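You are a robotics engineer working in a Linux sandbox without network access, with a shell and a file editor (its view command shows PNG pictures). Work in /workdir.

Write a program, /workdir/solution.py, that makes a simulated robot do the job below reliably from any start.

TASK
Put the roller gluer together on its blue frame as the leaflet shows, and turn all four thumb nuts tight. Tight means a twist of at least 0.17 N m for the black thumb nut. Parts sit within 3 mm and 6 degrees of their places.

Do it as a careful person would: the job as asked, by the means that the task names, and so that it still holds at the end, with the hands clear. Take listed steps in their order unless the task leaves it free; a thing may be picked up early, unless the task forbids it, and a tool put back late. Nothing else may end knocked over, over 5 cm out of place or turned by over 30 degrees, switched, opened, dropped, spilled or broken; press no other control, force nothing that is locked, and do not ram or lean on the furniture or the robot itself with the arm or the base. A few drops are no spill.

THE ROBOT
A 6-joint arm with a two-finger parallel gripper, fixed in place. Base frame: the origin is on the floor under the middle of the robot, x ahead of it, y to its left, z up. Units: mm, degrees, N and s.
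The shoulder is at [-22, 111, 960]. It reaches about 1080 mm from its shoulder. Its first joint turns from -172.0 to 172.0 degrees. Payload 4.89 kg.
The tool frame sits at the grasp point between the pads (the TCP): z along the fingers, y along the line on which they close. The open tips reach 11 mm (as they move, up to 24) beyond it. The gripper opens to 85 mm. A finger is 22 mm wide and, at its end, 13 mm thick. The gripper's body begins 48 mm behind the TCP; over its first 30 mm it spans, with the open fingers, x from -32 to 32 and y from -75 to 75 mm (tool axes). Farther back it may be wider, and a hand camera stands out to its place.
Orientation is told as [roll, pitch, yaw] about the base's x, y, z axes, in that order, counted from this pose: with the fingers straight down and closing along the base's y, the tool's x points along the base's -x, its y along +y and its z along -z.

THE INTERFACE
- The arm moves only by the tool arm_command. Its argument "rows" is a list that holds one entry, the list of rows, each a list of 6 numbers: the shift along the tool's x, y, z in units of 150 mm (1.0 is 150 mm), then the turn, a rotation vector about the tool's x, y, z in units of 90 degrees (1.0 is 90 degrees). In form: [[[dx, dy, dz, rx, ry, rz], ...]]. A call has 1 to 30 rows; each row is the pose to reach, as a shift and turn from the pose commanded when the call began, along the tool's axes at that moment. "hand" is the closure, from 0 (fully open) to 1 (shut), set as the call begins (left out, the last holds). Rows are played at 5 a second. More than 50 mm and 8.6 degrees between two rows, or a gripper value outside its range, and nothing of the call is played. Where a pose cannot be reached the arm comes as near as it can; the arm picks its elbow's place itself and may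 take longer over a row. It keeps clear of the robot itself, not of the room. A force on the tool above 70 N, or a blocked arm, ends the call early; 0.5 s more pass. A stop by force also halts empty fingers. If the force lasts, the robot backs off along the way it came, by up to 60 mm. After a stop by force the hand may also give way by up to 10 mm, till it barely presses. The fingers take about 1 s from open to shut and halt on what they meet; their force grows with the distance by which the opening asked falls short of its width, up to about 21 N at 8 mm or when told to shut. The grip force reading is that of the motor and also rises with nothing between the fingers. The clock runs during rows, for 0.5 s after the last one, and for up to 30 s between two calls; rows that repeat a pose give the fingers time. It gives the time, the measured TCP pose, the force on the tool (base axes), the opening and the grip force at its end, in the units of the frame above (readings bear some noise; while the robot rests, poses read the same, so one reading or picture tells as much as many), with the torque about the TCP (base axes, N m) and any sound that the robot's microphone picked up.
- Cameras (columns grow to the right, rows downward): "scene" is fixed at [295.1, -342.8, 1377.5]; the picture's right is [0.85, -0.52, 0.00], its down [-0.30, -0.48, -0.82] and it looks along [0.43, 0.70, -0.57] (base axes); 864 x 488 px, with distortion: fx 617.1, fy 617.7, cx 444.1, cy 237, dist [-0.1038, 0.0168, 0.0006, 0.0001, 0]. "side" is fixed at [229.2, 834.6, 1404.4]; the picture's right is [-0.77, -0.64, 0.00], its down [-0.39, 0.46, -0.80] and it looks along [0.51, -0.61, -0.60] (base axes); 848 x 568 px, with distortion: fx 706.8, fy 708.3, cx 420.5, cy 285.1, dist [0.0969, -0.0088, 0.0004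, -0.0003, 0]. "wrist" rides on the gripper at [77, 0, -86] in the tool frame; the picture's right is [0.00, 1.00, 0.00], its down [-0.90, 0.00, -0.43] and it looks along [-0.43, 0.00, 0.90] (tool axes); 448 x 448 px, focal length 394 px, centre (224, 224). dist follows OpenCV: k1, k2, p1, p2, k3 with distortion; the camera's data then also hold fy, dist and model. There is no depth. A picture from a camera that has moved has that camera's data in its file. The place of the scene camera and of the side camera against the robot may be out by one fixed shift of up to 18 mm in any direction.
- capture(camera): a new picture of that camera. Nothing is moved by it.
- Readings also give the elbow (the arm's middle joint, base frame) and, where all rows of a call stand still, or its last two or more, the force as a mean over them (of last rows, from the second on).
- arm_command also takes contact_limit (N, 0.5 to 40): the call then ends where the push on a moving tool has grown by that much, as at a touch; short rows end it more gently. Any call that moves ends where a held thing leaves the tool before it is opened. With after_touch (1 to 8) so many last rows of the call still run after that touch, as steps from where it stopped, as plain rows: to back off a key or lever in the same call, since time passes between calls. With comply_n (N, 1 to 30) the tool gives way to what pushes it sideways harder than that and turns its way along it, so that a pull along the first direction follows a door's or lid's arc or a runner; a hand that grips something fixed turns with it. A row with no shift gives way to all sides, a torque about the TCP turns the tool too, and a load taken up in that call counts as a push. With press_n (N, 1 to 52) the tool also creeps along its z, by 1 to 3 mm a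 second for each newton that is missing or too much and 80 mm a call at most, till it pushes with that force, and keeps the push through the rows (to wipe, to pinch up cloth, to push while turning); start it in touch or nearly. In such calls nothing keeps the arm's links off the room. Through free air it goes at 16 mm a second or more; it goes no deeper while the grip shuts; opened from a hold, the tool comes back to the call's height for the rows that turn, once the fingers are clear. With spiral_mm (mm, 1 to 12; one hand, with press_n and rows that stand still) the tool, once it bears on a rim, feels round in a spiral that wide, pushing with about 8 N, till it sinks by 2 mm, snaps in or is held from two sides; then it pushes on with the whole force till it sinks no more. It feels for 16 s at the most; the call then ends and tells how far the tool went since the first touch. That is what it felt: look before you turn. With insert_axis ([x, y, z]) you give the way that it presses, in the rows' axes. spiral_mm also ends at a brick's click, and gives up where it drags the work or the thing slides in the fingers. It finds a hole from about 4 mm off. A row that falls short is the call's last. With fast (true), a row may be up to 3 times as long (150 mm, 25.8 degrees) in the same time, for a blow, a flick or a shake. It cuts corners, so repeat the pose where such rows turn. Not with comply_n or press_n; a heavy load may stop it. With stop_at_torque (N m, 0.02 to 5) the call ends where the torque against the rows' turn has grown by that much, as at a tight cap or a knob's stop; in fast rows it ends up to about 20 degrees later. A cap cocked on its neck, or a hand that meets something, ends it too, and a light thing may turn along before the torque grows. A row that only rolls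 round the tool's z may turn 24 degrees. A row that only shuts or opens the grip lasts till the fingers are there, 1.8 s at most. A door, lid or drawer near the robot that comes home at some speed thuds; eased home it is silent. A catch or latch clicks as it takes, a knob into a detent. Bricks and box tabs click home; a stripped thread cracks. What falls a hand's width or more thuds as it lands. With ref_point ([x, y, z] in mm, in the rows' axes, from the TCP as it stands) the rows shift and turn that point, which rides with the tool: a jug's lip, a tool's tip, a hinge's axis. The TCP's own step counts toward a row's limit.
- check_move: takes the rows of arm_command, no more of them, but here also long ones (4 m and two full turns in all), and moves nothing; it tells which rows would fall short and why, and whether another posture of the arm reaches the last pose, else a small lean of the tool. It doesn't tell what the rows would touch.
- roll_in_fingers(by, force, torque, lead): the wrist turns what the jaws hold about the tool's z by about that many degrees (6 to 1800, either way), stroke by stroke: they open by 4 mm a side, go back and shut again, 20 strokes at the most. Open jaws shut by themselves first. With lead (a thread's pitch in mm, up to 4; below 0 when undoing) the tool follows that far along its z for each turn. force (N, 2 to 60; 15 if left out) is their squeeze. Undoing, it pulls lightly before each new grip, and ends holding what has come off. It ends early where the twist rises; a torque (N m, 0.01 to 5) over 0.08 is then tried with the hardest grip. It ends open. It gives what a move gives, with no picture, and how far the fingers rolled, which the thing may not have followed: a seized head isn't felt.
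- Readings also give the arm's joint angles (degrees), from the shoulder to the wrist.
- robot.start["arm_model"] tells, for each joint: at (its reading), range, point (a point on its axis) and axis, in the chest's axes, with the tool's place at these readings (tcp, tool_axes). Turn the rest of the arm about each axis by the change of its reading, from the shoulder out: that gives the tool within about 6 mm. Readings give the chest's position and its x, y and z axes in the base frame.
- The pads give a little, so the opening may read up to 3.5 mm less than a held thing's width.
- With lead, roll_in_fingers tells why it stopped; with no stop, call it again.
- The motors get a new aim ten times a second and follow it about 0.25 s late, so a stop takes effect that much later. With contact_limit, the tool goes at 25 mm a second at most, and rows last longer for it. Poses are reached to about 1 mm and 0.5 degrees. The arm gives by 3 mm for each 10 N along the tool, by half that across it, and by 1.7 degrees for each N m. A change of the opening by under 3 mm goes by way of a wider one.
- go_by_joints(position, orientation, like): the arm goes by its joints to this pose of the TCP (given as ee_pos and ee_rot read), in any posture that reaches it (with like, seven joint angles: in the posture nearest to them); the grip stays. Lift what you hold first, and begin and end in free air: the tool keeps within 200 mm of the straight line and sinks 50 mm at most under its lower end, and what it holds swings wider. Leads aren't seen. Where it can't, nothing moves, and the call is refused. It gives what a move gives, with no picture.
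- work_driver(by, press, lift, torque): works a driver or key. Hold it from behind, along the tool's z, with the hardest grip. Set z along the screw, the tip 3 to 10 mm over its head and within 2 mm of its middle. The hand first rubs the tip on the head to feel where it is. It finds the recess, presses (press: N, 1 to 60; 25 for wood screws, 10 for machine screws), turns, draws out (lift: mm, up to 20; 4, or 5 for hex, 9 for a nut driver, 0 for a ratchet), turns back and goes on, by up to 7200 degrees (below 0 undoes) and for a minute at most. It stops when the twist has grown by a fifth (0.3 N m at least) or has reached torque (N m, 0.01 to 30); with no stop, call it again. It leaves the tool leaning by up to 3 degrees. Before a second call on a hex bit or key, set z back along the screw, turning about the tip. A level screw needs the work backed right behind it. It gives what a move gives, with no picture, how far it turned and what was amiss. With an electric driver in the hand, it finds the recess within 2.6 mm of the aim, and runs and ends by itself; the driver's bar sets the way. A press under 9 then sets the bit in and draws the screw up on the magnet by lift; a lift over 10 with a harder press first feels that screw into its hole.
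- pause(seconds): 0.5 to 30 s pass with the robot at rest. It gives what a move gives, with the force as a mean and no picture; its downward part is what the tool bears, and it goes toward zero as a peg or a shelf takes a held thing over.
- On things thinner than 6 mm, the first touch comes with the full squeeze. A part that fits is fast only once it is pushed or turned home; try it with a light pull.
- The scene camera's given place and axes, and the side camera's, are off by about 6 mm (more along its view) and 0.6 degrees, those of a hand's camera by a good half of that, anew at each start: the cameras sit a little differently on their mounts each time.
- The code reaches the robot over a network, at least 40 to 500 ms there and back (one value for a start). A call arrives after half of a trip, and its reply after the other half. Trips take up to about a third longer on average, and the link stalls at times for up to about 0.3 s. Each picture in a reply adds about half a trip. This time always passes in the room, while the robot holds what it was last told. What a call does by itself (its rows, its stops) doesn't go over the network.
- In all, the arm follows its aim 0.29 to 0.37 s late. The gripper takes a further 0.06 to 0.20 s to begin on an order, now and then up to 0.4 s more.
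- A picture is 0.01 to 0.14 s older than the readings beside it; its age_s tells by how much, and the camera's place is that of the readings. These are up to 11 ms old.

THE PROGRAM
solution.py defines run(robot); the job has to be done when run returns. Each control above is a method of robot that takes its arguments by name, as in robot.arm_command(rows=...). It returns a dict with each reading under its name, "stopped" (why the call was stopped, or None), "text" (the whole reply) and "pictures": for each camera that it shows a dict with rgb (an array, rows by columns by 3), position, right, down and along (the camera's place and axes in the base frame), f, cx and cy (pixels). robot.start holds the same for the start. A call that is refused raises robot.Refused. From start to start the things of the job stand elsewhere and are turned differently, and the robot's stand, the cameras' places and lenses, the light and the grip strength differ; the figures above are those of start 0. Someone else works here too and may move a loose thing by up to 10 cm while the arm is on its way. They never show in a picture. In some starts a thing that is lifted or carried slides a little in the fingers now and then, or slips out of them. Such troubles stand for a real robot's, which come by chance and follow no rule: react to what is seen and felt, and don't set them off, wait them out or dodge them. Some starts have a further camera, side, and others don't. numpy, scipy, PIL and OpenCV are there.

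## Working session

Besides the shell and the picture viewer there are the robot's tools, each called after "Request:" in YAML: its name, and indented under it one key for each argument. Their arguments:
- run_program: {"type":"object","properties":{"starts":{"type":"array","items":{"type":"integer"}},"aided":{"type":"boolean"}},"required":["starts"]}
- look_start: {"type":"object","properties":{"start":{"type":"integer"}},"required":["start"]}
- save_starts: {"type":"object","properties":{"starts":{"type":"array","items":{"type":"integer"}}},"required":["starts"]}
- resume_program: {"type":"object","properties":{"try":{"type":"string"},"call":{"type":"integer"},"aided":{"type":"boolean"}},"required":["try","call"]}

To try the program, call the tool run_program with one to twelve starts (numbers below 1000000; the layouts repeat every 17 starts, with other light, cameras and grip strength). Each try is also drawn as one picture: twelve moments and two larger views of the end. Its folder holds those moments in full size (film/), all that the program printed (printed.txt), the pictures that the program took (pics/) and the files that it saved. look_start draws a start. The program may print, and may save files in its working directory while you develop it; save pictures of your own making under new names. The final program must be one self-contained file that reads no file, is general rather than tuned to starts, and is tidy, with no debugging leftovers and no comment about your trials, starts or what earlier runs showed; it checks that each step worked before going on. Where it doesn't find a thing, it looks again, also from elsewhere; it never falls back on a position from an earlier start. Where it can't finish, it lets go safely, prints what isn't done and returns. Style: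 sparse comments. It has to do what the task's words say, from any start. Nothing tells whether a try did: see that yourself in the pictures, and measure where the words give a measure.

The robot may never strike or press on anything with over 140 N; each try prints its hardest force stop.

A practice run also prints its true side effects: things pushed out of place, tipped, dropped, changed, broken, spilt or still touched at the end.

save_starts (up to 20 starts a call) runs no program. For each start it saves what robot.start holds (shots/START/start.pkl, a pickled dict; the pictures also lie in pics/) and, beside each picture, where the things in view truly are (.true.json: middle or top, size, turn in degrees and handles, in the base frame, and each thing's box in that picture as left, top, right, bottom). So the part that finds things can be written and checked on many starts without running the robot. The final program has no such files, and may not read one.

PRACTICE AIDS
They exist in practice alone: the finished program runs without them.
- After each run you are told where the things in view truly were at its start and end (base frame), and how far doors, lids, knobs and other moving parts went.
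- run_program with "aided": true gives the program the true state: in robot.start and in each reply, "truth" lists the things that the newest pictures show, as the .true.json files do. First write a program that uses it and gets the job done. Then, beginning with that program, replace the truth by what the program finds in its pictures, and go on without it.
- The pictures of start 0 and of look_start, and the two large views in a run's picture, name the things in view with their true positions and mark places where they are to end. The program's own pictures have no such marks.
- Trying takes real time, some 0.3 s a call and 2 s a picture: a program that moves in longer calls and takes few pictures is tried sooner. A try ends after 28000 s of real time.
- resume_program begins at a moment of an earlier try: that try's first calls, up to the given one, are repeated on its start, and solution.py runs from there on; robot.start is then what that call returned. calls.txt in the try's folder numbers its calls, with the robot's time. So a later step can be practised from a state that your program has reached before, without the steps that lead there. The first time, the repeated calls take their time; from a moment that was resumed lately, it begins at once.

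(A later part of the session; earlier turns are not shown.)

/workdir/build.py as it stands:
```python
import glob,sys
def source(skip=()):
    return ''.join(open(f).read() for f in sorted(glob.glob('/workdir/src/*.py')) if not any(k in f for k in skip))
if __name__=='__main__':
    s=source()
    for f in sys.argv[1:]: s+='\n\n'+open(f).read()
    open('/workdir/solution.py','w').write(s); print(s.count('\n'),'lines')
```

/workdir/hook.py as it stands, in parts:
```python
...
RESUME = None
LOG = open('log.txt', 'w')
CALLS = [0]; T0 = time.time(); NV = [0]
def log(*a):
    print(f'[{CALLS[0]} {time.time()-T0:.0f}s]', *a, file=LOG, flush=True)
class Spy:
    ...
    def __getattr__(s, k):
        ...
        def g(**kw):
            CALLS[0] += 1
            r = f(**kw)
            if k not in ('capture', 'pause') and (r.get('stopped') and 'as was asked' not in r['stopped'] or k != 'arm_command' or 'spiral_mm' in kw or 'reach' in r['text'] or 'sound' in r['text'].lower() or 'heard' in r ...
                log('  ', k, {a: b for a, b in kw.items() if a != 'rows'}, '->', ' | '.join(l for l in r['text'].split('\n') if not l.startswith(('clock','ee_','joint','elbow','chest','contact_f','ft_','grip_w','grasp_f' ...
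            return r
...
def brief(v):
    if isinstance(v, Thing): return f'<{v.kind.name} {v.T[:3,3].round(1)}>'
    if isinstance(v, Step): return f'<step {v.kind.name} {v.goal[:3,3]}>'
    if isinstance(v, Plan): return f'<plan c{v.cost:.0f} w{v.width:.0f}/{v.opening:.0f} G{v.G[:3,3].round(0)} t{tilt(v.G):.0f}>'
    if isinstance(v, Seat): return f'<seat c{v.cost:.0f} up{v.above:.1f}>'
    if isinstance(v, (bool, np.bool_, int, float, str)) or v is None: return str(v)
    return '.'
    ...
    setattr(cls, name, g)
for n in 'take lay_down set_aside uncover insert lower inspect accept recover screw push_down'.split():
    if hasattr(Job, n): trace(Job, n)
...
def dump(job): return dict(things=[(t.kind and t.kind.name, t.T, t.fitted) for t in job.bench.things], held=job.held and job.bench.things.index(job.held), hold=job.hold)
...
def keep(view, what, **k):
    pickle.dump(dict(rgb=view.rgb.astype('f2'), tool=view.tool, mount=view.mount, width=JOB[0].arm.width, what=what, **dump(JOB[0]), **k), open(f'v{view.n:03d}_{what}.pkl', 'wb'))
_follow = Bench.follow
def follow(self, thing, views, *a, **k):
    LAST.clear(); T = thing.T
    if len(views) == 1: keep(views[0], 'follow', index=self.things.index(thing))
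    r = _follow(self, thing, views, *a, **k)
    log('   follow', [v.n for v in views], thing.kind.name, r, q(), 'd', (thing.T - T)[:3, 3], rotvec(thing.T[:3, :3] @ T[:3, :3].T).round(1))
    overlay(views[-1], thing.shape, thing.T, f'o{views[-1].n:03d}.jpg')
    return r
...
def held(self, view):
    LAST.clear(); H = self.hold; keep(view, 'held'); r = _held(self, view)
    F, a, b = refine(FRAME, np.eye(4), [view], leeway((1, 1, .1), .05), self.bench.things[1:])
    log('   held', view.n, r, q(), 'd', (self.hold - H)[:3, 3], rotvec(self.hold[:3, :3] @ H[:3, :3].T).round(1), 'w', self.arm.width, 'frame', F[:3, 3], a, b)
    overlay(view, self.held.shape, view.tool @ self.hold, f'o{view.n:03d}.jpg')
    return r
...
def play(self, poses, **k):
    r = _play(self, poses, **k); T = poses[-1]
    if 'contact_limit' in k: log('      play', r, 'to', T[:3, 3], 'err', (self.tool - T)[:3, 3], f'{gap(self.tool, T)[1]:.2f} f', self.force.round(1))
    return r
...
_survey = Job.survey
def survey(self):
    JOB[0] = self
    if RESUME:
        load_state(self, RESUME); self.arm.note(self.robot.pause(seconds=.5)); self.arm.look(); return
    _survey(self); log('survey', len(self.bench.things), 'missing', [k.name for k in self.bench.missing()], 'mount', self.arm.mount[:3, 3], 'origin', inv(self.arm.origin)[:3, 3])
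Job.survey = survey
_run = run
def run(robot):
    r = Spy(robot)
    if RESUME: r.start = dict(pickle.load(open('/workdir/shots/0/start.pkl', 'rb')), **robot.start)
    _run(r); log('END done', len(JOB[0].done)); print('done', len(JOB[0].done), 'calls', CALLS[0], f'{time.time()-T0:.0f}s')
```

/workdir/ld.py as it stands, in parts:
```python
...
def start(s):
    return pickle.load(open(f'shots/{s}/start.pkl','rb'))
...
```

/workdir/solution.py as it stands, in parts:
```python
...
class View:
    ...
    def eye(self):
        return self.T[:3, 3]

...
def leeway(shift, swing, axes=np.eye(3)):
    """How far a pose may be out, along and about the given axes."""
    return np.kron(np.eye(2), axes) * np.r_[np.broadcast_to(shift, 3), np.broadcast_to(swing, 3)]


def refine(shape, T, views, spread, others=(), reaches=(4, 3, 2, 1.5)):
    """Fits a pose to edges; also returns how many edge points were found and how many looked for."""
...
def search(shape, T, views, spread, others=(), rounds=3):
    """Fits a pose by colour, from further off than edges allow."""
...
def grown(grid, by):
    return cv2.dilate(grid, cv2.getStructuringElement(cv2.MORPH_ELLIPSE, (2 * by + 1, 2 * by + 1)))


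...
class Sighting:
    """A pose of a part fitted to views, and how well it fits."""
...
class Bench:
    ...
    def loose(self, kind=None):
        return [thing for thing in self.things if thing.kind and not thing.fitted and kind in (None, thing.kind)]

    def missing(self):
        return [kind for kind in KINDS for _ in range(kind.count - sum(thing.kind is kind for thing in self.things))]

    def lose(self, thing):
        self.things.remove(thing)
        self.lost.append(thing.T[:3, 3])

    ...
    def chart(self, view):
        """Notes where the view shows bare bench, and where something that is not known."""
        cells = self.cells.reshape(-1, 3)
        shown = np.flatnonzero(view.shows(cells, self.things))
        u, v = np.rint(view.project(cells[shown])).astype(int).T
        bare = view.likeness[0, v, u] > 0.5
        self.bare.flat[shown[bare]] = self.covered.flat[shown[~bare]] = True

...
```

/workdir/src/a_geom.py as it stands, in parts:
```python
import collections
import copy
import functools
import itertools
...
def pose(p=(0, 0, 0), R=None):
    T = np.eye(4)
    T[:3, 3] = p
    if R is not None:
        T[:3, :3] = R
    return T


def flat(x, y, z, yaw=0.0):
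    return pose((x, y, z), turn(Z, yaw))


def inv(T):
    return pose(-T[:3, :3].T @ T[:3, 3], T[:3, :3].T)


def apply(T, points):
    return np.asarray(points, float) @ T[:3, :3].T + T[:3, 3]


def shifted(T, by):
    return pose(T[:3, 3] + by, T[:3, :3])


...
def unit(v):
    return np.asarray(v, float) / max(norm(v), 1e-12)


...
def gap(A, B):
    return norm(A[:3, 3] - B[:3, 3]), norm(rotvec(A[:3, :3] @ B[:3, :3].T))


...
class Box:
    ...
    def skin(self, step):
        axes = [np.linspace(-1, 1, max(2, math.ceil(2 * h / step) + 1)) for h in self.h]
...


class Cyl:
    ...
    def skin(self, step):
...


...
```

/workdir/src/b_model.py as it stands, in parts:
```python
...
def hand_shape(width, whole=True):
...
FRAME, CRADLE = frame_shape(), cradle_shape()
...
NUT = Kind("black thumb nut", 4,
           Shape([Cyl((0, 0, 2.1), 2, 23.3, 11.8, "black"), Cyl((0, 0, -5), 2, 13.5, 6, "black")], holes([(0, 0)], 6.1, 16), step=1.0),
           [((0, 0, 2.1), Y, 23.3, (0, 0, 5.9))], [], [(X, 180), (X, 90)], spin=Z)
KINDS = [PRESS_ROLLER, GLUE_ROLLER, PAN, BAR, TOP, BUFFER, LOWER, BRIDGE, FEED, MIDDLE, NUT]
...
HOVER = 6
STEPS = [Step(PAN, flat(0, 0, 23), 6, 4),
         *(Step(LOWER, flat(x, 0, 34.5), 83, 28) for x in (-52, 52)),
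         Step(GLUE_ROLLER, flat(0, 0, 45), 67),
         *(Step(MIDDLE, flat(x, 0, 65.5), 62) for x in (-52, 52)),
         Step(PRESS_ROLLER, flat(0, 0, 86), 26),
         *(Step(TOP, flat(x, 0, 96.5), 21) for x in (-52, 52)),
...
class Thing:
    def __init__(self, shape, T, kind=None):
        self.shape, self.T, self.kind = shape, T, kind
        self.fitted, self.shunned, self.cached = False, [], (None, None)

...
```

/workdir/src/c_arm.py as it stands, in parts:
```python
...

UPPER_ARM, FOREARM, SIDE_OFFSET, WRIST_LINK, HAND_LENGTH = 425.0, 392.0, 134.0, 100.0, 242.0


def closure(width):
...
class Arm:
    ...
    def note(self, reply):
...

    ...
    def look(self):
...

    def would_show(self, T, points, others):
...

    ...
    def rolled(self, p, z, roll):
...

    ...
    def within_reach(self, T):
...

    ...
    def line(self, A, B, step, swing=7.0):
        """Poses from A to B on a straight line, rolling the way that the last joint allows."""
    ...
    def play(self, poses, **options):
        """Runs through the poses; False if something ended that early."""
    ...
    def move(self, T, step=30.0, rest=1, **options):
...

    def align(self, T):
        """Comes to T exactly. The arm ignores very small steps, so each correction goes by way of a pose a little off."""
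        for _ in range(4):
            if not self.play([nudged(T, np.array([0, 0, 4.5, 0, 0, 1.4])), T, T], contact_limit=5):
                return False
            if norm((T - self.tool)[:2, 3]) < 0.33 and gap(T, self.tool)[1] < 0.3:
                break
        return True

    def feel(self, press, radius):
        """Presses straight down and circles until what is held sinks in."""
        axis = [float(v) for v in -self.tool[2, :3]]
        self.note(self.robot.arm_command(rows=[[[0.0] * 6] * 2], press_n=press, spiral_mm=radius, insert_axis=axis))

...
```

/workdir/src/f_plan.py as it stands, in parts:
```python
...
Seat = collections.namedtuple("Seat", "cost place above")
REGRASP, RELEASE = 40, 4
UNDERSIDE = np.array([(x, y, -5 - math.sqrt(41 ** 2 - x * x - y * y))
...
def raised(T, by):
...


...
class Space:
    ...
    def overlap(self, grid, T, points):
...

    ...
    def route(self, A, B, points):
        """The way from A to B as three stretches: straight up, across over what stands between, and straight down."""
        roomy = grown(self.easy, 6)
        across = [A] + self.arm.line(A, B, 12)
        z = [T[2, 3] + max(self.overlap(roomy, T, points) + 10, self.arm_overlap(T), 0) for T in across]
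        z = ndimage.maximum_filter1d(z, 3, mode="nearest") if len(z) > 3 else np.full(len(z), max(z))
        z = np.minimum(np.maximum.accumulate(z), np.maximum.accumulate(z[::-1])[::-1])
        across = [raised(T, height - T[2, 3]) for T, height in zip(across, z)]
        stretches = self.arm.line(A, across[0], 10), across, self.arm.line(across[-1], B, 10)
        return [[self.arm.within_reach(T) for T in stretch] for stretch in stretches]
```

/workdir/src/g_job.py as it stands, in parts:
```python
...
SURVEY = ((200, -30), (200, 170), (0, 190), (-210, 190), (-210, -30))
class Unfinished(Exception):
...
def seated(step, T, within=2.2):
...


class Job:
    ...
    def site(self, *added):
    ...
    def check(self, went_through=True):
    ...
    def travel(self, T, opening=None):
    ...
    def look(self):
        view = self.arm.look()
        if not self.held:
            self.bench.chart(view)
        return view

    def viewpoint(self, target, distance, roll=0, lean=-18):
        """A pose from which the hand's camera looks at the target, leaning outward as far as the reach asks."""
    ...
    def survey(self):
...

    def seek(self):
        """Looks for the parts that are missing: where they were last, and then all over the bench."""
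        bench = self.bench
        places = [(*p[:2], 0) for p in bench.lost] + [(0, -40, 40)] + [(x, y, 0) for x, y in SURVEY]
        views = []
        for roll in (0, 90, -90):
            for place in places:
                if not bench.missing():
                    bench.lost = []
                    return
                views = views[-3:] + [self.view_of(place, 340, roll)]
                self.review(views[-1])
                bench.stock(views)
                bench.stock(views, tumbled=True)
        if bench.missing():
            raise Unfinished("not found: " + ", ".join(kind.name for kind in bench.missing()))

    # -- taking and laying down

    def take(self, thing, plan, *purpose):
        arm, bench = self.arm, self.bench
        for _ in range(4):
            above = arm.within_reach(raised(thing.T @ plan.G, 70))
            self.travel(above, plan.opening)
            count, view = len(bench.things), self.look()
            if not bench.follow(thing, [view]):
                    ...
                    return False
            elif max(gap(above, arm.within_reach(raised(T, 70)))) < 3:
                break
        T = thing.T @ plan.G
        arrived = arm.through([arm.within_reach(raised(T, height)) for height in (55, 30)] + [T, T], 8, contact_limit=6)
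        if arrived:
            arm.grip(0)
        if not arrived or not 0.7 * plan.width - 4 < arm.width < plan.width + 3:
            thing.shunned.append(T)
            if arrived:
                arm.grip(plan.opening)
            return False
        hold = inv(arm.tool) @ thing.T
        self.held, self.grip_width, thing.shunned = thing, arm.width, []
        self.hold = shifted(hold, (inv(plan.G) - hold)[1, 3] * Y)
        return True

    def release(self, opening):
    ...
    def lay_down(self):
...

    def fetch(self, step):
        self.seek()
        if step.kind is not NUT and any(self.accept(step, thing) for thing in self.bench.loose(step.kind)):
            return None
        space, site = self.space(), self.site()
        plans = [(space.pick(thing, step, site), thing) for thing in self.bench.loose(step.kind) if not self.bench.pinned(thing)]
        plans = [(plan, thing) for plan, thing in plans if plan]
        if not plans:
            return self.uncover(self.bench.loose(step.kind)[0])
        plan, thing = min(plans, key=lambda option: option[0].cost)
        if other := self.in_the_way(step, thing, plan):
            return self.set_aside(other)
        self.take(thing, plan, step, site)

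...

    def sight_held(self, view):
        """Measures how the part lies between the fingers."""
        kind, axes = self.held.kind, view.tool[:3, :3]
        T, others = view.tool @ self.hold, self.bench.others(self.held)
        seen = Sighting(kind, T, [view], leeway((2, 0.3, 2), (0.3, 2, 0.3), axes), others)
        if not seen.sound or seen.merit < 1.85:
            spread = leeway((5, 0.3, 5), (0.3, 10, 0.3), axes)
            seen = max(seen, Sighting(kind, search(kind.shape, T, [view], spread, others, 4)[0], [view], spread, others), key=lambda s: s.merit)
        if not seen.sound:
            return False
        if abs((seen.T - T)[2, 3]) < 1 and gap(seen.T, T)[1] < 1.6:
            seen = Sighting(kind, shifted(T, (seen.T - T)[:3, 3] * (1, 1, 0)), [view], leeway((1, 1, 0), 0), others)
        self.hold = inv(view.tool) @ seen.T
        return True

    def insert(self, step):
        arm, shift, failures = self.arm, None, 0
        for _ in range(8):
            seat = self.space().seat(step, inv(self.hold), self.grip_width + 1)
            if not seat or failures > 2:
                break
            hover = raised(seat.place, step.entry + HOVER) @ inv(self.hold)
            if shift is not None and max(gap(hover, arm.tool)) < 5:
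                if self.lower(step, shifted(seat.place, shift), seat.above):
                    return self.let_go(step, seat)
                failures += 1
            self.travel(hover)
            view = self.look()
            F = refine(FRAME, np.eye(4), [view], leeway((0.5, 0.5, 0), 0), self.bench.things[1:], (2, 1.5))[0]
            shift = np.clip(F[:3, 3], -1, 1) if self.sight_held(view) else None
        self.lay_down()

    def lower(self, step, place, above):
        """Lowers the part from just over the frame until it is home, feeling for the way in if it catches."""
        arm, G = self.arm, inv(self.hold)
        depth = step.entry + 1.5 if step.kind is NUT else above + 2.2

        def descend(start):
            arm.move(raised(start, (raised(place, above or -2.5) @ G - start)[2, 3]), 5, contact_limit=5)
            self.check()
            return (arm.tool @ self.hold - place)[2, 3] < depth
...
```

```bash
cd /workdir && python - <<'EOF'
import re
def sub(path, old, new, count=1):
    s=open(path).read(); assert s.count(old)>=1, (path, old[:60]); open(path,'w').write(s.replace(old,new,count))
def between(path, a, b, new):
    s=open(path).read(); i=s.index(a); j=s.index(b,i) if b else len(s); open(path,'w').write(s[:i]+new+s[j:])
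open('ed.py','w').write('''def sub(path, old, new, count=1):
    path='/workdir/'+path
    s=open(path).read(); assert s.count(old)>=1, (path, old[:60]); open(path,'w').write(s.replace(old,new,count))
def between(path, a, b, new):
    path='/workdir/'+path
    s=open(path).read(); i=s.index(a); j=s.index(b,i) if b else len(s); open(path,'w').write(s[:i]+new+s[j:])
''')
sub('src/b_model.py','Cyl((0, 0, 2.1), 2, 23.3, 11.8, "black")','Cyl((0, 0, 2.35), 2, 22.8, 11.2, "black")')
sub('src/b_model.py','[((0, 0, 2.1), Y, 23.3, (0, 0, 5.9))]','[((0, 0, 2.1), Y, 23.5, (0, 0, 5.9))]')
sub('src/b_model.py','self.fitted, self.shunned, self.cached = False, [], (None, None)','self.fitted, self.tight, self.shunned, self.cached = False, False, [], (None, None)')
between('src/c_arm.py','    def align(self, T):','    def feel(','''    def twist(self, degrees):
        """Screws a nut down; True once it is tight."""
        self.note(self.robot.roll_in_fingers(by=degrees, torque=TIGHTENING_TORQUE, lead=THREAD_PITCH))
        return "rose to the torque" in self.text

''')
sub('src/c_arm.py','= 425.0, 392.0, 134.0, 100.0, 242.0\n','= 425.0, 392.0, 134.0, 100.0, 242.0\nTIGHTENING_TORQUE, THREAD_PITCH = 0.25, 1.0\n')
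sub('src/f_plan.py','roomy = grown(self.easy, 6)','roomy = np.maximum(grown(self.easy, 6), TALLEST_PART)')
sub('src/f_plan.py','REGRASP, RELEASE = 40, 4','REGRASP, RELEASE, TALLEST_PART = 40, 4, 42')
g='src/g_job.py'
between(g,'    def seek(self):','    # -- taking and laying down','''    def seek(self):
        """Looks again where something was amiss, and then all over the bench while a part is missing."""
        bench, views = self.bench, []
        doubtful, bench.lost = [(*p[:2], 0) for p in bench.lost], []
        places = doubtful + [(0, -40, 40)] + [(x, y, 0) for x, y in SURVEY]
        for n, (roll, place) in enumerate(itertools.product((0, 90, -90), places)):
            if n >= len(doubtful) and not bench.missing():
                break
            views = views[-3:] + [self.view_of(place, 340, roll)]
            self.review(views[-1])
            bench.stock(views)
            bench.stock(views, tumbled=True)
        bench.lost = []

''')
sub(g,'''            bench.chart(view)

    def review''','''            bench.chart(view)
        self.seek()

    def review''')
sub(g,'''            thing.shunned.append(T)
''','''            thing.shunned.append(T)
            bench.lost.append(thing.T[:3, 3])
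''')
between(g,'    def fetch(self, step):','        space, site = self.space(), self.site()','''    def fetch(self, step):
        if self.bench.lost or not self.bench.loose(step.kind):
            self.seek()
        if not self.bench.loose(step.kind):
            raise Unfinished(f"no {step.kind.name} was found")
        for thing in self.bench.loose(step.kind):
            if self.accept(step, thing):
                return None
            if step.kind is NUT and seated(step, shifted(thing.T, -2.5 * Z), 4.5):
                return self.tighten(step, thing)
''')
between(g,'    def sight_held(self, view):',None,'''    def sight_held(self, view):
        """Measures how the part lies between the fingers, assuming no more slip than the picture calls for."""
        kind, axes = self.held.kind, view.tool[:3, :3]
        T, others = view.tool @ self.hold, self.bench.others(self.held)
        seen = Sighting(kind, T, [view], leeway((2, 0.3, 2), (0.3, 2, 0.3), axes), others)
        if not seen.sound or seen.merit < 1.85:
            spread = leeway((5, 0.3, 5), (0.3, 10, 0.3), axes)
            rival = Sighting(kind, search(kind.shape, T, [view], spread, others, 4)[0], [view], spread, others)
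            seen = max(seen, rival, key=lambda s: s.merit)
        if not seen.sound:
            return False
        if math.radians(gap(seen.T, T)[1]) * kind.shape.radius < 1.4:
            seen = Sighting(kind, pose(seen.T[:3, 3], T[:3, :3]), [view], leeway((2, 0.5, 2), 0, axes), others)
            still = Sighting(kind, T, [view], leeway((1, 1, 0), 0), others)
            if gap(still.T, T)[0] < 1 and still.edges > seen.edges - 0.13:
                seen = still
        self.hold = inv(view.tool) @ seen.T
        return True

    def insert(self, step):
        arm, shift, failures = self.arm, None, 0
        for _ in range(8):
            seat = self.space().seat(step, inv(self.hold), self.grip_width + 1)
            if not seat or failures > 2:
                break
            hover = raised(seat.place, step.entry + HOVER) @ inv(self.hold)
            if shift is not None and max(gap(hover, arm.tool)) < 4:
                if self.lower(step, shifted(seat.place, shift), seat.above):
                    return self.let_go(step, seat)
                failures += 1
            self.travel(hover)
            view = self.look()
            F = refine(FRAME, np.eye(4), [view], leeway((0.5, 0.5, 0), 0), self.bench.things[1:], (2, 1.5))[0]
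            shift = np.clip(F[:3, 3], -1, 1) if self.sight_held(view) else None
        self.lay_down()

    def lower(self, step, place, above):
        """Lowers the part from just over the frame until it is home, feeling for the way in if it catches."""
        arm, T = self.arm, place @ inv(self.hold)

        def descend(start):
            arm.play([start] * 2 + arm.line(start, raised(start, (T - start)[2, 3] + (above or -2.5)), 5), contact_limit=5)
            self.check()
            return (arm.tool - T)[2, 3] < above + 2.2

        home = descend(raised(T, step.entry + HOVER / 2))
        if step.kind is NUT:
            return self.start_thread(step)
        if not home:
            arm.feel(5, 2.5)
            self.check()
        return home or (arm.tool - T)[2, 3] < step.entry - 1.5 and descend(arm.tool)

    def start_thread(self, step):
        """Turns the held nut onto its stud; True if it then resists a light pull."""
        arm = self.arm
        arm.play([arm.tool] * 2, press_n=4)
        tool, room = inv(step.goal) @ arm.tool, np.clip(160 - arm.roll(arm.tool), 16, 180)
        arm.play([step.goal @ flat(0, 0, 0, -degrees) @ tool for degrees in np.arange(8, room, 8)], press_n=4)
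        self.check()
        free = arm.move(raised(arm.tool, 5), 2.5, contact_limit=7)
        self.check()
        return not free

    def let_go(self, step, seat):
        thing = self.release(self.grip_width + 1 + RELEASE)
        thing.T = seat.place
        if step.kind is NUT:
            thing.T = raised(seat.place, step.entry)
            return self.tighten(step, thing)
        return self.inspect(step, thing)

    def tighten(self, step, nut):
        arm = self.arm
        self.travel(arm.rolled(apply(step.goal, (0, 0, (nut.T - step.goal)[2, 3] + 21)), -Z, 0), 36)
        nut.T, nut.tight = step.goal, any(arm.twist(1200) and arm.twist(90) for _ in range(3))
        if self.inspect(step, nut) and not nut.fitted:
            raise Unfinished("a thumb nut does not screw down tight")

    def inspect(self, step, thing):
        """Looks whether the part has stayed in its place; False if it is nowhere near."""
        arm, others = self.arm, self.bench.others(thing)
        points, space = apply(thing.T, thing.shape.skin[::5]), self.space()
        options = [arm.within_reach(shifted(arm.tool, 65 * Z + arm.tool[:3, :2] @ (x, y))) for x in (0, -30) for y in (0, 50, -50)]
        options = [raised(T, max(space.overlap(space.easy, T, hand_shape(60).skin) + 12, 0)) for T in options]
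        options.sort(key=lambda T: gap(T, arm.tool)[0] / 400 - arm.would_show(T, points, others))
        for T in options[:2]:
            self.travel(T, max(arm.width, 60))
            view = self.look()
            if self.bench.follow(thing, [view], free=True):
                ray = unit(thing.T[:3, 3] - view.eye)
                thing.T = shifted(thing.T, ray * np.clip((step.goal - thing.T)[:3, 3] @ ray, -2, 2))
                self.accept(step, thing)
                return True
        self.bench.lose(thing)
        return False

    def accept(self, step, thing):
        if seated(step, thing.T) and (thing.tight or step.kind is not NUT):
            thing.T, thing.fitted = step.goal, True
            self.done.append(step)
        return thing.fitted

    # -- the whole

    def recover(self):
        arm = self.arm
        arm.note(self.robot.pause(seconds=1))
        if self.held and arm.width < self.grip_width - 2.5:
            self.held.T = arm.tool @ self.hold
            self.bench.lose(self.held)
            self.held = None
        arm.move(arm.within_reach(raised(arm.tool, 25)), 8)

    def work(self):
        for number, step in enumerate(STEPS):
            for _ in range(24):
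                if len(self.done) > number:
                    break
                try:
                    self.insert(step) if self.held else self.fetch(step)
                except (Upset, self.robot.Refused):
                    self.recover()
            if len(self.done) <= number:
                raise Unfinished(f"the {step.kind.name} would not go in")

    def withdraw(self):
        """Puts down whatever is still held, and takes the hand up and clear."""
        arm, troubles = self.arm, (Unfinished, Upset, self.robot.Refused)
        with contextlib.suppress(*troubles):
            if self.held:
                self.lay_down()
        with contextlib.suppress(*troubles):
            if self.held:
                arm.move(raised(arm.tool, -200), 5, contact_limit=3)
                self.release(self.grip_width + 12)
            arm.move(arm.within_reach(raised(arm.tool, max(260 - arm.tool[2, 3], 0))), 20)


def run(robot):
    job = Job(robot)
    try:
        job.survey()
        job.work()
        print("The gluer is together, and its four thumb nuts are tight.")
    except (Unfinished, Upset, robot.Refused) as why:
        print(f"Stopped: {str(why) or 'a move ended early'}.")
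        print("Not fitted:", ", ".join(step.kind.name for step in STEPS[len(job.done):]))
    job.withdraw()
''')
sub('src/a_geom.py','import collections\n','import collections\nimport contextlib\n')
sub('hook.py',"'take lay_down set_aside uncover insert lower inspect accept recover screw push_down'","'take lay_down set_aside uncover insert lower recover start_thread tighten seek withdraw'")
sub('hook.py',"            r = f(**kw)\n","            r = f(**kw)\n            if r.get('truth'): TRUTH[0] = r['truth']\n")
sub('hook.py',"CALLS = [0];","TRUTH = [None]; CALLS = [0];")
sub('hook.py',"what=what, **dump","what=what, truth=TRUTH[0], **dump")
sub('hook.py',"_follow = Bench.follow",'''_vo = Job.view_of
def view_of(self, *a, **k):
    v = _vo(self, *a, **k); keep(v, 'seek'); log('   view', v.n, np.array(a[0]).round(), 'missing', [k.name for k in self.bench.missing()]); return v
Job.view_of = view_of
_stock = Bench.stock
def stock(self, views, tumbled=False):
    old = list(self.things); _stock(self, views, tumbled); new = [t for t in self.things if t not in old]
    if len(old) > 2 and new: log('   found', tumbled, *[brief(t) + f' up{t.T[2,:3].round(2)}' for t in new])
Bench.stock = stock
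_accept = Job.accept
def accept(self, step, thing):
    T = thing.T; r = _accept(self, step, thing)
    if r or gap(T, step.goal)[0] < 30: log('ACCEPT' if r else 'REJECT', len(self.done), step.kind.name, (T - step.goal)[:3, 3])
    return r
Job.accept = accept
_follow = Bench.follow''')
sub('hook.py',"    if 'contact_limit' in k: log(","    if 'contact_limit' in k or 'press_n' in k or not r: log(")
sub('hook.py',"k != 'arm_command' or","k != 'arm_command' or")
sub('hook.py',"    if RESUME:\n        load_state","    if RESUME:\n        load_state")
sub('hook.py',"    _survey(self); log(","    _survey(self); pickle.dump(self.robot.start.get('truth'), open('truth0.pkl', 'wb')); log(")
sub('hook.py',"    _run(r); log(","    try: _run(r)\n    except Exception:\n        import traceback; log(traceback.format_exc()); raise\n    log(")
EOF
cat > exp2.py <<'EOF'
STEPS[:]=STEPS[14:]
OFF=[2.0,0,0,3.0,0,0,0]
_low=Job.lower
def lower(self,step,place,above):
    if step.kind is NUT:
        o=OFF.pop(0) if OFF else 0; log('OFFSET',o); place=shifted(place,(o,0,0))
    return _low(self,step,place,above)
Job.lower=lower
_st=Job.start_thread
def st(self,step):
    r=_st(self,step); log('  pull',self.arm.force,self.arm.stopped,(self.arm.tool@self.hold-step.goal)[:3,3]); 
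    if r and len(OFF)>4: OFF[:]=[3.0]
    return r
Job.start_thread=st
EOF
python build.py hook.py exp2.py && python -c "
import ast;ast.parse(open('solution.py').read())"
```

```text
1711 lines
```

Request:
run_program:
  starts: [3,11]
  aided: true

```text
start 3: the program crashed; ended at 69 s after 25 calls; force stops 0; side effects: gluer wheel is still touched; picture: runs/018_start3/film.png
truly, at the start (base frame, mm): brass lower bearing middle [710.0, 287.0, 750.0], turned -132.0 degrees; brass lower bearing middle [769.0, 334.0, 750.0], turned -99.0 degrees; white middle bearing middle [639.0, 76.0, 760.0], turned 140.0 degrees; white middle bearing middle [848.0, 356.0, 760.0], turned -155.0 degrees; red top bearing middle [641.0, 264.0, 750.0], turned -103.0 degrees; red top bearing middle [697.0, 222.0, 750.0], turned 18.0 degrees; orange glue pan middle [966.0, 316.0, 752.0], turned -87.0 degrees; brass glue roller middle [949.0, 64.0, 773.0], turned -42.0 degrees; green press roller middle [685.0, -8.0, 756.0], turned 177.0 degrees; silver bridge plate middle [918.0, -61.0, 753.0], turned -6.0 degrees; yellow rubber buffer middle [758.0, 44.0, 745.0], turned 170.0 degrees; yellow rubber buffer middle [817.0, -35.0, 745.0], turned 120.0 degrees; cream feed plate middle [923.0, 50.0, 745.0], turned -125.0 degrees; purple guide bar middle [687.0, 403.0, 747.0], turned 64.0 degrees; black thumb nut middle [656.0, -73.0, 748.0], turned 6.0 degrees; black thumb nut middle [635.0, 219.0, 748.0], turned 41.0 degrees
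truly, at the end (base frame, mm): brass lower bearing middle [710.0, 287.0, 750.0], turned -132.0 degrees; brass lower bearing middle [769.0, 334.0, 750.0], turned -99.0 degrees; white middle bearing middle [639.0, 76.0, 760.0], turned 140.0 degrees; white middle bearing middle [848.0, 356.0, 760.0], turned -155.0 degrees; red top bearing middle [641.0, 264.0, 750.0], turned -103.0 degrees; red top bearing middle [697.0, 222.0, 750.0], turned 18.0 degrees; orange glue pan middle [966.0, 316.0, 752.0], turned -87.0 degrees; brass glue roller middle [948.0, 63.0, 773.0], turned -41.0 degrees; green press roller middle [685.0, -8.0, 756.0], turned 177.0 degrees; silver bridge plate middle [918.0, -61.0, 753.0], turned -6.0 degrees; yellow rubber buffer middle [758.0, 44.0, 745.0], turned 170.0 degrees; yellow rubber buffer middle [817.0, -35.0, 745.0], turned 120.0 degrees; cream feed plate middle [923.0, 50.0, 745.0], turned -125.0 degrees; purple guide bar middle [687.0, 403.0, 747.0], turned 64.0 degrees; black thumb nut middle [656.0, -73.0, 748.0], turned 6.0 degrees; black thumb nut middle [635.0, 219.0, 748.0], turned 41.0 degrees
Traceback (most recent call last):
  File "solution.py", line 1692, in run
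    try: _run(r)
         ~~~~^^^
  File "solution.py", line 1544, in run
    job.work()
    ~~~~~~~~^^
  File "solution.py", line 1521, in work
    self.insert(step) if self.held else self.fetch(step)
                                        ~~~~~~~~~~^^^^^^
  File "solution.py", line 1678, in g
    save_state(self); return f(self, *a)
                             ~^^^^^^^^^^
  File "solution.py", line 1393, in fetch
    return self.uncover(self.bench.loose(step.kind)[0])
           ~~~~~~~~~~~~^^^^^^^^^^^^^^^^^^^^^^^^^^^^^^^^
  File "solution.py", line 1584, in g
    try: r = f(self, *a, **k)
             ~^^^^^^^^^^^^^^^
  File "solution.py", line 1361, in uncover
    self.set_aside(near[0], (thing, *seen))
    ~~~~~~~~~~~~~~^^^^^^^^^^^^^^^^^^^^^^^^^
  File "solution.py", line 1584, in g
    try: r = f(self, *a, **k)
             ~^^^^^^^^^^^^^^^
  File "solution.py", line 1353, in set_aside
    self.lay_down()
    ~~~~~~~~~~~~~^^
  File "solution.py", line 1584, in g
    try: r = f(self, *a, **k)
             ~^^^^^^^^^^^^^^^
  File "solution.py", line 1341, in lay_down
    T = self.parking() @ inv(self.hold)
        ~~~~~~~~~~~~^^
  File "solution.py", line 1333, in parking
    again = space.pick(Thing(kind.shape, levelled(kind, T), kind), next(step for step in STEPS if step.kind is kind), self.site())
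                                                                   ~~~~^^^^^^^^^^^^^^^^^^^^^^^^^^^^^^^^^^^^^^^^^^^^^
StopIteration

start 11: the program ran to its end; ended at 587 s after 99 calls; force stops 0; side effects: none; picture: runs/018_start11/film.png
truly, at the start (base frame, mm): brass lower bearing middle [814.0, -334.0, 750.0], turned 25.0 degrees; brass lower bearing middle [478.0, -242.0, 750.0], turned -34.0 degrees; white middle bearing middle [642.0, -624.0, 760.0], turned -59.0 degrees; white middle bearing middle [730.0, -281.0, 760.0], turned -60.0 degrees; red top bearing middle [610.0, -283.0, 750.0], turned -173.0 degrees; red top bearing middle [776.0, -411.0, 750.0], turned 129.0 degrees; orange glue pan middle [738.0, -540.0, 752.0], turned 21.0 degrees; brass glue roller middle [573.0, -530.0, 776.0], turned -178.0 degrees; green press roller middle [482.0, -418.0, 768.0], turned -58.0 degrees; silver bridge plate middle [343.0, -459.0, 753.0], turned -87.0 degrees; yellow rubber buffer middle [424.0, -273.0, 745.0], turned -77.0 degrees; yellow rubber buffer middle [365.0, -234.0, 745.0], turned 136.0 degrees; cream feed plate middle [444.0, -498.0, 745.0], turned 9.0 degrees; purple guide bar middle [688.0, -352.0, 747.0], turned -79.0 degrees; black thumb nut middle [540.0, -213.0, 748.0], turned 34.0 degrees; black thumb nut middle [464.0, -357.0, 748.0], turned -67.0 degrees
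truly, at the end (base frame, mm): brass lower bearing middle [814.0, -334.0, 750.0], turned 25.0 degrees; brass lower bearing middle [478.0, -242.0, 750.0], turned -34.0 degrees; white middle bearing middle [642.0, -624.0, 760.0], turned -59.0 degrees; white middle bearing middle [730.0, -281.0, 760.0], turned -60.0 degrees; red top bearing middle [610.0, -283.0, 750.0], turned -173.0 degrees; red top bearing middle [776.0, -411.0, 750.0], turned 129.0 degrees; orange glue pan middle [738.0, -540.0, 752.0], turned 21.0 degrees; brass glue roller middle [573.0, -530.0, 776.0], turned -178.0 degrees; green press roller middle [482.0, -418.0, 768.0], turned -58.0 degrees; silver bridge plate middle [343.0, -459.0, 753.0], turned -87.0 degrees; yellow rubber buffer middle [424.0, -273.0, 745.0], turned -77.0 degrees; yellow rubber buffer middle [365.0, -234.0, 745.0], turned 136.0 degrees; cream feed plate middle [547.0, -288.0, 804.0], turned -180.0 degrees; purple guide bar middle [529.0, -279.0, 816.0], turned 0.0 degrees; black thumb nut middle [540.0, -213.0, 748.0], turned 34.0 degrees; black thumb nut middle [464.0, -357.0, 748.0], turned -67.0 degrees
The gluer is together, and its four thumb nuts are tight.
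done 4 calls 99 569s
```

```bash
cd /workdir && sed -n '/OFFSET/,$p' runs/018_start11/log.txt | cut -c1-260
```

```text
[65 298s] OFFSET 2.0
[65 298s] lower <step black thumb nut [ 26. -68.  91.]> . 0
[66 300s]       play False to [ 28.05 -67.66 111.07] err [-1.34 -0.1   7.67] 0.41 f [-3.8  0.5 -0.6]
[66 300s] start_thread <step black thumb nut [ 26. -68.  91.]>
[67 302s]       play True to [ 26.71 -67.76 118.75] err [-0.   0.  -0.1] 0.20 f [-5.4 -1.8  6.7]
[68 307s]       play True to [ 25.41 -68.47 118.65] err [ 0.1   1.02 -0.4 ] 0.24 f [-1.9  1.4  2.6]
[69 308s]       play False to [ 25.51 -67.46 123.25] err [-0.   0.1 -5. ] 0.28 f [-0.4 -0.  -0.2]
[69 308s]   = start_thread True
[69 308s]   pull [-0.4 -0.  -0.2] stopped in row 3: the force on the tool changed by as much as was asked; the commanded pose now lies on the row's line, as far along as the tool got [-0.62  0.72  4.67]
[69 308s]   = lower True
[69 308s]       at [-2.89  0.58  4.67] shift [ 2.27  0.14 -0.  ]
[70 309s] tighten <step black thumb nut [ 26. -68.  91.]> <black thumb nut [ 26.  -68.   95.5]>
[73 352s]    roll_in_fingers {'by': 1200, 'torque': 0.25, 'lead': 1.0} -> mean force: [0.15, -0.09, 0.27] | fingers rolled: 1050.0 | strokes: 7
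[74 403s]    roll_in_fingers {'by': 1200, 'torque': 0.25, 'lead': 1.0} -> mean force: [0.16, 0.12, 0.0] | fingers rolled: 676.0 | strokes: 7 | stopped: the twist at the wrist rose to the torque asked for
[75 416s]    roll_in_fingers {'by': 90, 'torque': 0.25, 'lead': 1.0} -> mean force: [-0.1, 0.06, 0.0] | fingers rolled: 0.0 | strokes: 2 | stopped: the twist at the wrist rose to the torque asked for
[78 419s]    follow [25] black thumb nut True (0.70 0.95 0.99 sh1.0) d [ 0.14 -0.09 -0.19] [-2.  -0.3 -0. ]
[78 419s] ACCEPT 3 black thumb nut [ 0.16 -0.13 -0.08]
[78 428s] take <black thumb nut [ 76.2 -71.5   8. ]> <plan c3 w24/36 G[ 8. -2. 21.] t0> <step black thumb nut [  26. -123.   91.]> .
[80 436s]    follow [26] black thumb nut True (0.83 0.82 0.97 sh1.0) d [-0.04 -0.02 -0.  ] [-0. -0. -0.]
[81 438s]       play True to [ 83.77 -74.    29.24] err [ 0.11 -0.51 -1.42] 0.52 f [-0.7  0.4  0. ]
[82 439s]   = take True
[82 439s] insert <step black thumb nut [  26. -123.   91.]>
[85 446s]    held 27 True (0.66 0.92 0.99 sh1.0) (0.70 0.84 0.99 sh1.0) (0.68 0.86 0.99 sh1.0) d [ 0.65 -0.01 -0.  ] [0. 0. 0.] w 23.9 frame [0.12 0.16 0.03] 297 398
[85 446s] OFFSET 3.0
[85 446s] lower <step black thumb nut [  26. -123.   91.]> . 0
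[86 448s]       play False to [  34.62 -128.09  108.32] err [-1.81 -0.44  7.45] 0.74 f [-3.3 -2.3 -0.5]
[86 448s] start_thread <step black thumb nut [  26. -123.   91.]>
[87 449s]       play True to [  32.81 -128.52  115.77] err [-0.1 -0.   0.1] 0.22 f [-3.6 -2.9  6.2]
[88 454s]       play True to [  17.48 -121.27  115.87] err [ 0.61  0.61 -0.69] 0.08 f [-5.4 -1.5  3.6]
[89 455s]       play False to [  18.09 -120.66  120.18] err [ 0.  0. -5.] 0.10 f [ 0.1  0.4 -0.1]
[89 455s]   = start_thread True
[89 455s]   pull [ 0.1  0.4 -0.1] stopped in row 3: the force on the tool changed by as much as was asked; the commanded pose now lies on the row's line, as far along as the tool got [-0.47  0.35  4.4 ]
[89 455s]   = lower True
[89 455s]       at [-3.58  0.18  4.4 ] shift [3.11 0.17 0.  ]
[90 456s] tighten <step black thumb nut [  26. -123.   91.]> <black thumb nut [  26.  -123.    95.5]>
[93 506s]    roll_in_fingers {'by': 1200, 'torque': 0.25, 'lead': 1.0} -> mean force: [0.08, -0.01, 0.0] | fingers rolled: 1050.0 | strokes: 7
[94 552s]    roll_in_fingers {'by': 1200, 'torque': 0.25, 'lead': 1.0} -> mean force: [0.01, 0.09, -0.11] | fingers rolled: 671.0 | strokes: 6 | stopped: the twist at the wrist rose to the torque asked for
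[95 565s]    roll_in_fingers {'by': 90, 'torque': 0.25, 'lead': 1.0} -> mean force: [0.11, -0.21, -0.1] | fingers rolled: 1.0 | strokes: 2 | stopped: the twist at the wrist rose to the torque asked for
[98 568s]    follow [28] black thumb nut True (0.82 0.80 0.95 sh1.0) d [ 0.1  -0.14  0.43] [ 0.3 -0.7  0. ]
[98 568s] ACCEPT 4 black thumb nut [0.2  0.   0.05]
[98 568s] withdraw
[99 569s] END done 4
```

```bash
cd /workdir
python build.py hook.py
```

```text
1695 lines
```

Request:
run_program:
  starts: [19,24,29,20]
  aided: true

```text
start 19: the program ran to its end; ended at 1122 s after 124 calls; force stops 0; side effects: gluer pan is still touched; picture: runs/019_start19/film.png
truly, at the start (base frame, mm): brass lower bearing middle [497.0, 417.0, 750.0], turned -174.0 degrees; brass lower bearing middle [440.0, 68.0, 750.0], turned -139.0 degrees; white middle bearing middle [485.0, 125.0, 760.0], turned 90.0 degrees; white middle bearing middle [825.0, 343.0, 760.0], turned -36.0 degrees; red top bearing middle [553.0, 476.0, 750.0], turned -107.0 degrees; red top bearing middle [787.0, 462.0, 750.0], turned 123.0 degrees; orange glue pan middle [593.0, 403.0, 752.0], turned -117.0 degrees; brass glue roller middle [581.0, 112.0, 773.0], turned -77.0 degrees; green press roller middle [740.0, 95.0, 756.0], turned -175.0 degrees; silver bridge plate middle [751.0, -5.0, 753.0], turned 145.0 degrees; yellow rubber buffer middle [620.0, 0.0, 745.0], turned -126.0 degrees; yellow rubber buffer middle [437.0, -19.0, 745.0], turned -9.0 degrees; cream feed plate middle [550.0, 48.0, 745.0], turned -174.0 degrees; purple guide bar middle [722.0, 396.0, 747.0], turned -80.0 degrees; black thumb nut middle [446.0, -60.0, 748.0], turned -149.0 degrees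; black thumb nut middle [474.0, 259.0, 748.0], turned 8.0 degrees
truly, at the end (base frame, mm): brass lower bearing middle [497.0, 417.0, 750.0], turned -174.0 degrees; brass lower bearing middle [440.0, 68.0, 750.0], turned -139.0 degrees; white middle bearing middle [485.0, 125.0, 760.0], turned 90.0 degrees; white middle bearing middle [825.0, 343.0, 760.0], turned -36.0 degrees; red top bearing middle [553.0, 476.0, 750.0], turned -107.0 degrees; red top bearing middle [787.0, 462.0, 750.0], turned 123.0 degrees; orange glue pan middle [575.0, 419.0, 968.0], turned -62.0 degrees; brass glue roller middle [518.0, 336.0, 764.0], turned 170.0 degrees; green press roller middle [740.0, 95.0, 756.0], turned -175.0 degrees; silver bridge plate middle [751.0, -5.0, 753.0], turned 145.0 degrees; yellow rubber buffer middle [620.0, 0.0, 745.0], turned -126.0 degrees; yellow rubber buffer middle [437.0, -19.0, 745.0], turned -9.0 degrees; cream feed plate middle [549.0, 48.0, 745.0], turned -174.0 degrees; purple guide bar middle [722.0, 396.0, 747.0], turned -80.0 degrees; black thumb nut middle [446.0, -60.0, 748.0], turned -149.0 degrees; black thumb nut middle [474.0, 259.0, 748.0], turned 8.0 degrees
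Stopped: no orange glue pan was found.
Not fitted: orange glue pan, brass lower bearing, brass lower bearing, brass glue roller, white middle bearing, white middle bearing, green press roller, red top bearing, red top bearing, silver bridge plate, yellow rubber buffer, yellow rubber buffer, black thumb nut, black thumb nut, cream feed plate, purple guide bar, black thumb nut, black thumb nut
done 0 calls 124 2859s

start 24: the program ran to its end; ended at 750 s after 278 calls; force stops 0; side effects: none; picture: runs/019_start24/film.png
truly, at the start (base frame, mm): brass lower bearing middle [775.0, 429.0, 750.0], turned 155.0 degrees; brass lower bearing middle [726.0, 532.0, 750.0], turned -138.0 degrees; white middle bearing middle [961.0, 412.0, 760.0], turned 62.0 degrees; white middle bearing middle [698.0, 441.0, 760.0], turned 20.0 degrees; red top bearing middle [666.0, 500.0, 750.0], turned -160.0 degrees; red top bearing middle [600.0, 135.0, 750.0], turned -109.0 degrees; orange glue pan middle [932.0, 538.0, 752.0], turned 13.0 degrees; brass glue roller middle [888.0, 322.0, 776.0], turned -90.0 degrees; green press roller middle [774.0, 212.0, 756.0], turned 48.0 degrees; silver bridge plate middle [824.0, 89.0, 753.0], turned -6.0 degrees; yellow rubber buffer middle [641.0, 387.0, 745.0], turned 33.0 degrees; yellow rubber buffer middle [962.0, 121.0, 745.0], turned -156.0 degrees; cream feed plate middle [846.0, 180.0, 745.0], turned -95.0 degrees; purple guide bar middle [826.0, 529.0, 747.0], turned -65.0 degrees; black thumb nut middle [593.0, 365.0, 748.0], turned 21.0 degrees; black thumb nut middle [638.0, 227.0, 748.0], turned 138.0 degrees
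truly, at the end (base frame, mm): brass lower bearing middle [725.0, 253.0, 774.0], turned 90.0 degrees; brass lower bearing middle [724.0, 358.0, 774.0], turned -90.0 degrees; white middle bearing middle [725.0, 253.0, 805.0], turned 90.0 degrees; white middle bearing middle [725.0, 358.0, 805.0], turned 90.0 degrees; red top bearing middle [725.0, 254.0, 836.0], turned -90.0 degrees; red top bearing middle [725.0, 357.0, 836.0], turned -90.0 degrees; orange glue pan middle [726.0, 305.0, 764.0], turned 89.0 degrees; brass glue roller middle [725.0, 291.0, 785.0], turned -90.0 degrees; green press roller middle [725.0, 306.0, 825.0], turned 90.0 degrees; silver bridge plate middle [726.0, 306.0, 859.0], turned 90.0 degrees; yellow rubber buffer middle [745.0, 254.0, 859.0], turned 127.0 degrees; yellow rubber buffer middle [963.0, 123.0, 745.0], turned -157.0 degrees; cream feed plate middle [846.0, 180.0, 745.0], turned -95.0 degrees; purple guide bar middle [826.0, 529.0, 747.0], turned -65.0 degrees; black thumb nut middle [593.0, 365.0, 748.0], turned 21.0 degrees; black thumb nut middle [638.0, 227.0, 748.0], turned 138.0 degrees
Stopped: no room to lay down the yellow rubber buffer.
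Not fitted: yellow rubber buffer, black thumb nut, black thumb nut, cream feed plate, purple guide bar, black thumb nut, black thumb nut
done 11 calls 278 1003s

start 29: the program ran to its end; ended at 1134 s after 482 calls; force stops 0; side effects: none; picture: runs/019_start29/film.png
truly, at the start (base frame, mm): brass lower bearing middle [831.0, 410.0, 750.0], turned 4.0 degrees; brass lower bearing middle [695.0, 455.0, 750.0], turned -16.0 degrees; white middle bearing middle [774.0, 494.0, 760.0], turned -142.0 degrees; white middle bearing middle [784.0, 628.0, 760.0], turned -146.0 degrees; red top bearing middle [692.0, 564.0, 750.0], turned -76.0 degrees; red top bearing middle [830.0, 567.0, 750.0], turned -156.0 degrees; orange glue pan middle [953.0, 579.0, 752.0], turned 17.0 degrees; brass glue roller middle [843.0, 300.0, 764.0], turned 92.0 degrees; green press roller middle [621.0, 281.0, 756.0], turned 85.0 degrees; silver bridge plate middle [922.0, 168.0, 753.0], turned -5.0 degrees; yellow rubber buffer middle [813.0, 179.0, 745.0], turned 96.0 degrees; yellow rubber buffer middle [1011.0, 276.0, 745.0], turned 78.0 degrees; cream feed plate middle [936.0, 266.0, 745.0], turned -94.0 degrees; purple guide bar middle [969.0, 482.0, 747.0], turned -88.0 degrees; black thumb nut middle [740.0, 164.0, 748.0], turned -34.0 degrees; black thumb nut middle [696.0, 267.0, 748.0], turned 49.0 degrees
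truly, at the end (base frame, mm): brass lower bearing middle [775.0, 303.0, 774.0], turned -91.0 degrees; brass lower bearing middle [775.0, 407.0, 774.0], turned -90.0 degrees; white middle bearing middle [775.0, 407.0, 805.0], turned -90.0 degrees; white middle bearing middle [775.0, 303.0, 805.0], turned -90.0 degrees; red top bearing middle [775.0, 407.0, 836.0], turned -90.0 degrees; red top bearing middle [775.0, 303.0, 836.0], turned -90.0 degrees; orange glue pan middle [775.0, 355.0, 764.0], turned 89.0 degrees; brass glue roller middle [775.0, 342.0, 785.0], turned -90.0 degrees; green press roller middle [775.0, 356.0, 825.0], turned 90.0 degrees; silver bridge plate middle [774.0, 355.0, 859.0], turned 90.0 degrees; yellow rubber buffer middle [813.0, 179.0, 745.0], turned 95.0 degrees; yellow rubber buffer middle [1011.0, 276.0, 745.0], turned 78.0 degrees; cream feed plate middle [936.0, 266.0, 745.0], turned -94.0 degrees; purple guide bar middle [969.0, 482.0, 747.0], turned -88.0 degrees; black thumb nut middle [740.0, 164.0, 748.0], turned -34.0 degrees; black thumb nut middle [696.0, 267.0, 748.0], turned 49.0 degrees
Stopped: no room to lay down the yellow rubber buffer.
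Not fitted: yellow rubber buffer, yellow rubber buffer, black thumb nut, black thumb nut, cream feed plate, purple guide bar, black thumb nut, black thumb nut
done 10 calls 482 1683s

start 20: the program ran to its end; ended at 432 s after 178 calls; force stops 0; side effects: none; picture: runs/019_start20/film.png
truly, at the start (base frame, mm): brass lower bearing middle [710.0, 287.0, 750.0], turned -132.0 degrees; brass lower bearing middle [769.0, 334.0, 750.0], turned -99.0 degrees; white middle bearing middle [639.0, 76.0, 760.0], turned 140.0 degrees; white middle bearing middle [848.0, 356.0, 760.0], turned -155.0 degrees; red top bearing middle [641.0, 264.0, 750.0], turned -103.0 degrees; red top bearing middle [697.0, 222.0, 750.0], turned 18.0 degrees; orange glue pan middle [966.0, 316.0, 752.0], turned -87.0 degrees; brass glue roller middle [949.0, 64.0, 773.0], turned -42.0 degrees; green press roller middle [685.0, -8.0, 756.0], turned 177.0 degrees; silver bridge plate middle [918.0, -61.0, 753.0], turned -6.0 degrees; yellow rubber buffer middle [758.0, 44.0, 745.0], turned 170.0 degrees; yellow rubber buffer middle [817.0, -35.0, 745.0], turned 120.0 degrees; cream feed plate middle [923.0, 50.0, 745.0], turned -125.0 degrees; purple guide bar middle [687.0, 403.0, 747.0], turned 64.0 degrees; black thumb nut middle [656.0, -73.0, 748.0], turned 6.0 degrees; black thumb nut middle [635.0, 219.0, 748.0], turned 41.0 degrees
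truly, at the end (base frame, mm): brass lower bearing middle [775.0, 207.0, 774.0], turned -90.0 degrees; brass lower bearing middle [775.0, 103.0, 774.0], turned -89.0 degrees; white middle bearing middle [775.0, 103.0, 805.0], turned -90.0 degrees; white middle bearing middle [775.0, 208.0, 805.0], turned -89.0 degrees; red top bearing middle [775.0, 208.0, 836.0], turned -90.0 degrees; red top bearing middle [775.0, 104.0, 836.0], turned 90.0 degrees; orange glue pan middle [774.0, 155.0, 764.0], turned -90.0 degrees; brass glue roller middle [775.0, 141.0, 785.0], turned -90.0 degrees; green press roller middle [775.0, 155.0, 825.0], turned -89.0 degrees; silver bridge plate middle [774.0, 155.0, 859.0], turned 90.0 degrees; yellow rubber buffer middle [719.0, 7.0, 745.0], turned 102.0 degrees; yellow rubber buffer middle [817.0, -35.0, 745.0], turned 120.0 degrees; cream feed plate middle [924.0, 50.0, 745.0], turned -125.0 degrees; purple guide bar middle [687.0, 403.0, 747.0], turned 64.0 degrees; black thumb nut middle [656.0, -73.0, 748.0], turned 6.0 degrees; black thumb nut middle [635.0, 219.0, 748.0], turned 41.0 degrees
Stopped: no room to lay down the yellow rubber buffer.
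Not fitted: yellow rubber buffer, yellow rubber buffer, black thumb nut, black thumb nut, cream feed plate, purple guide bar, black thumb nut, black thumb nut
done 10 calls 178 555s
```

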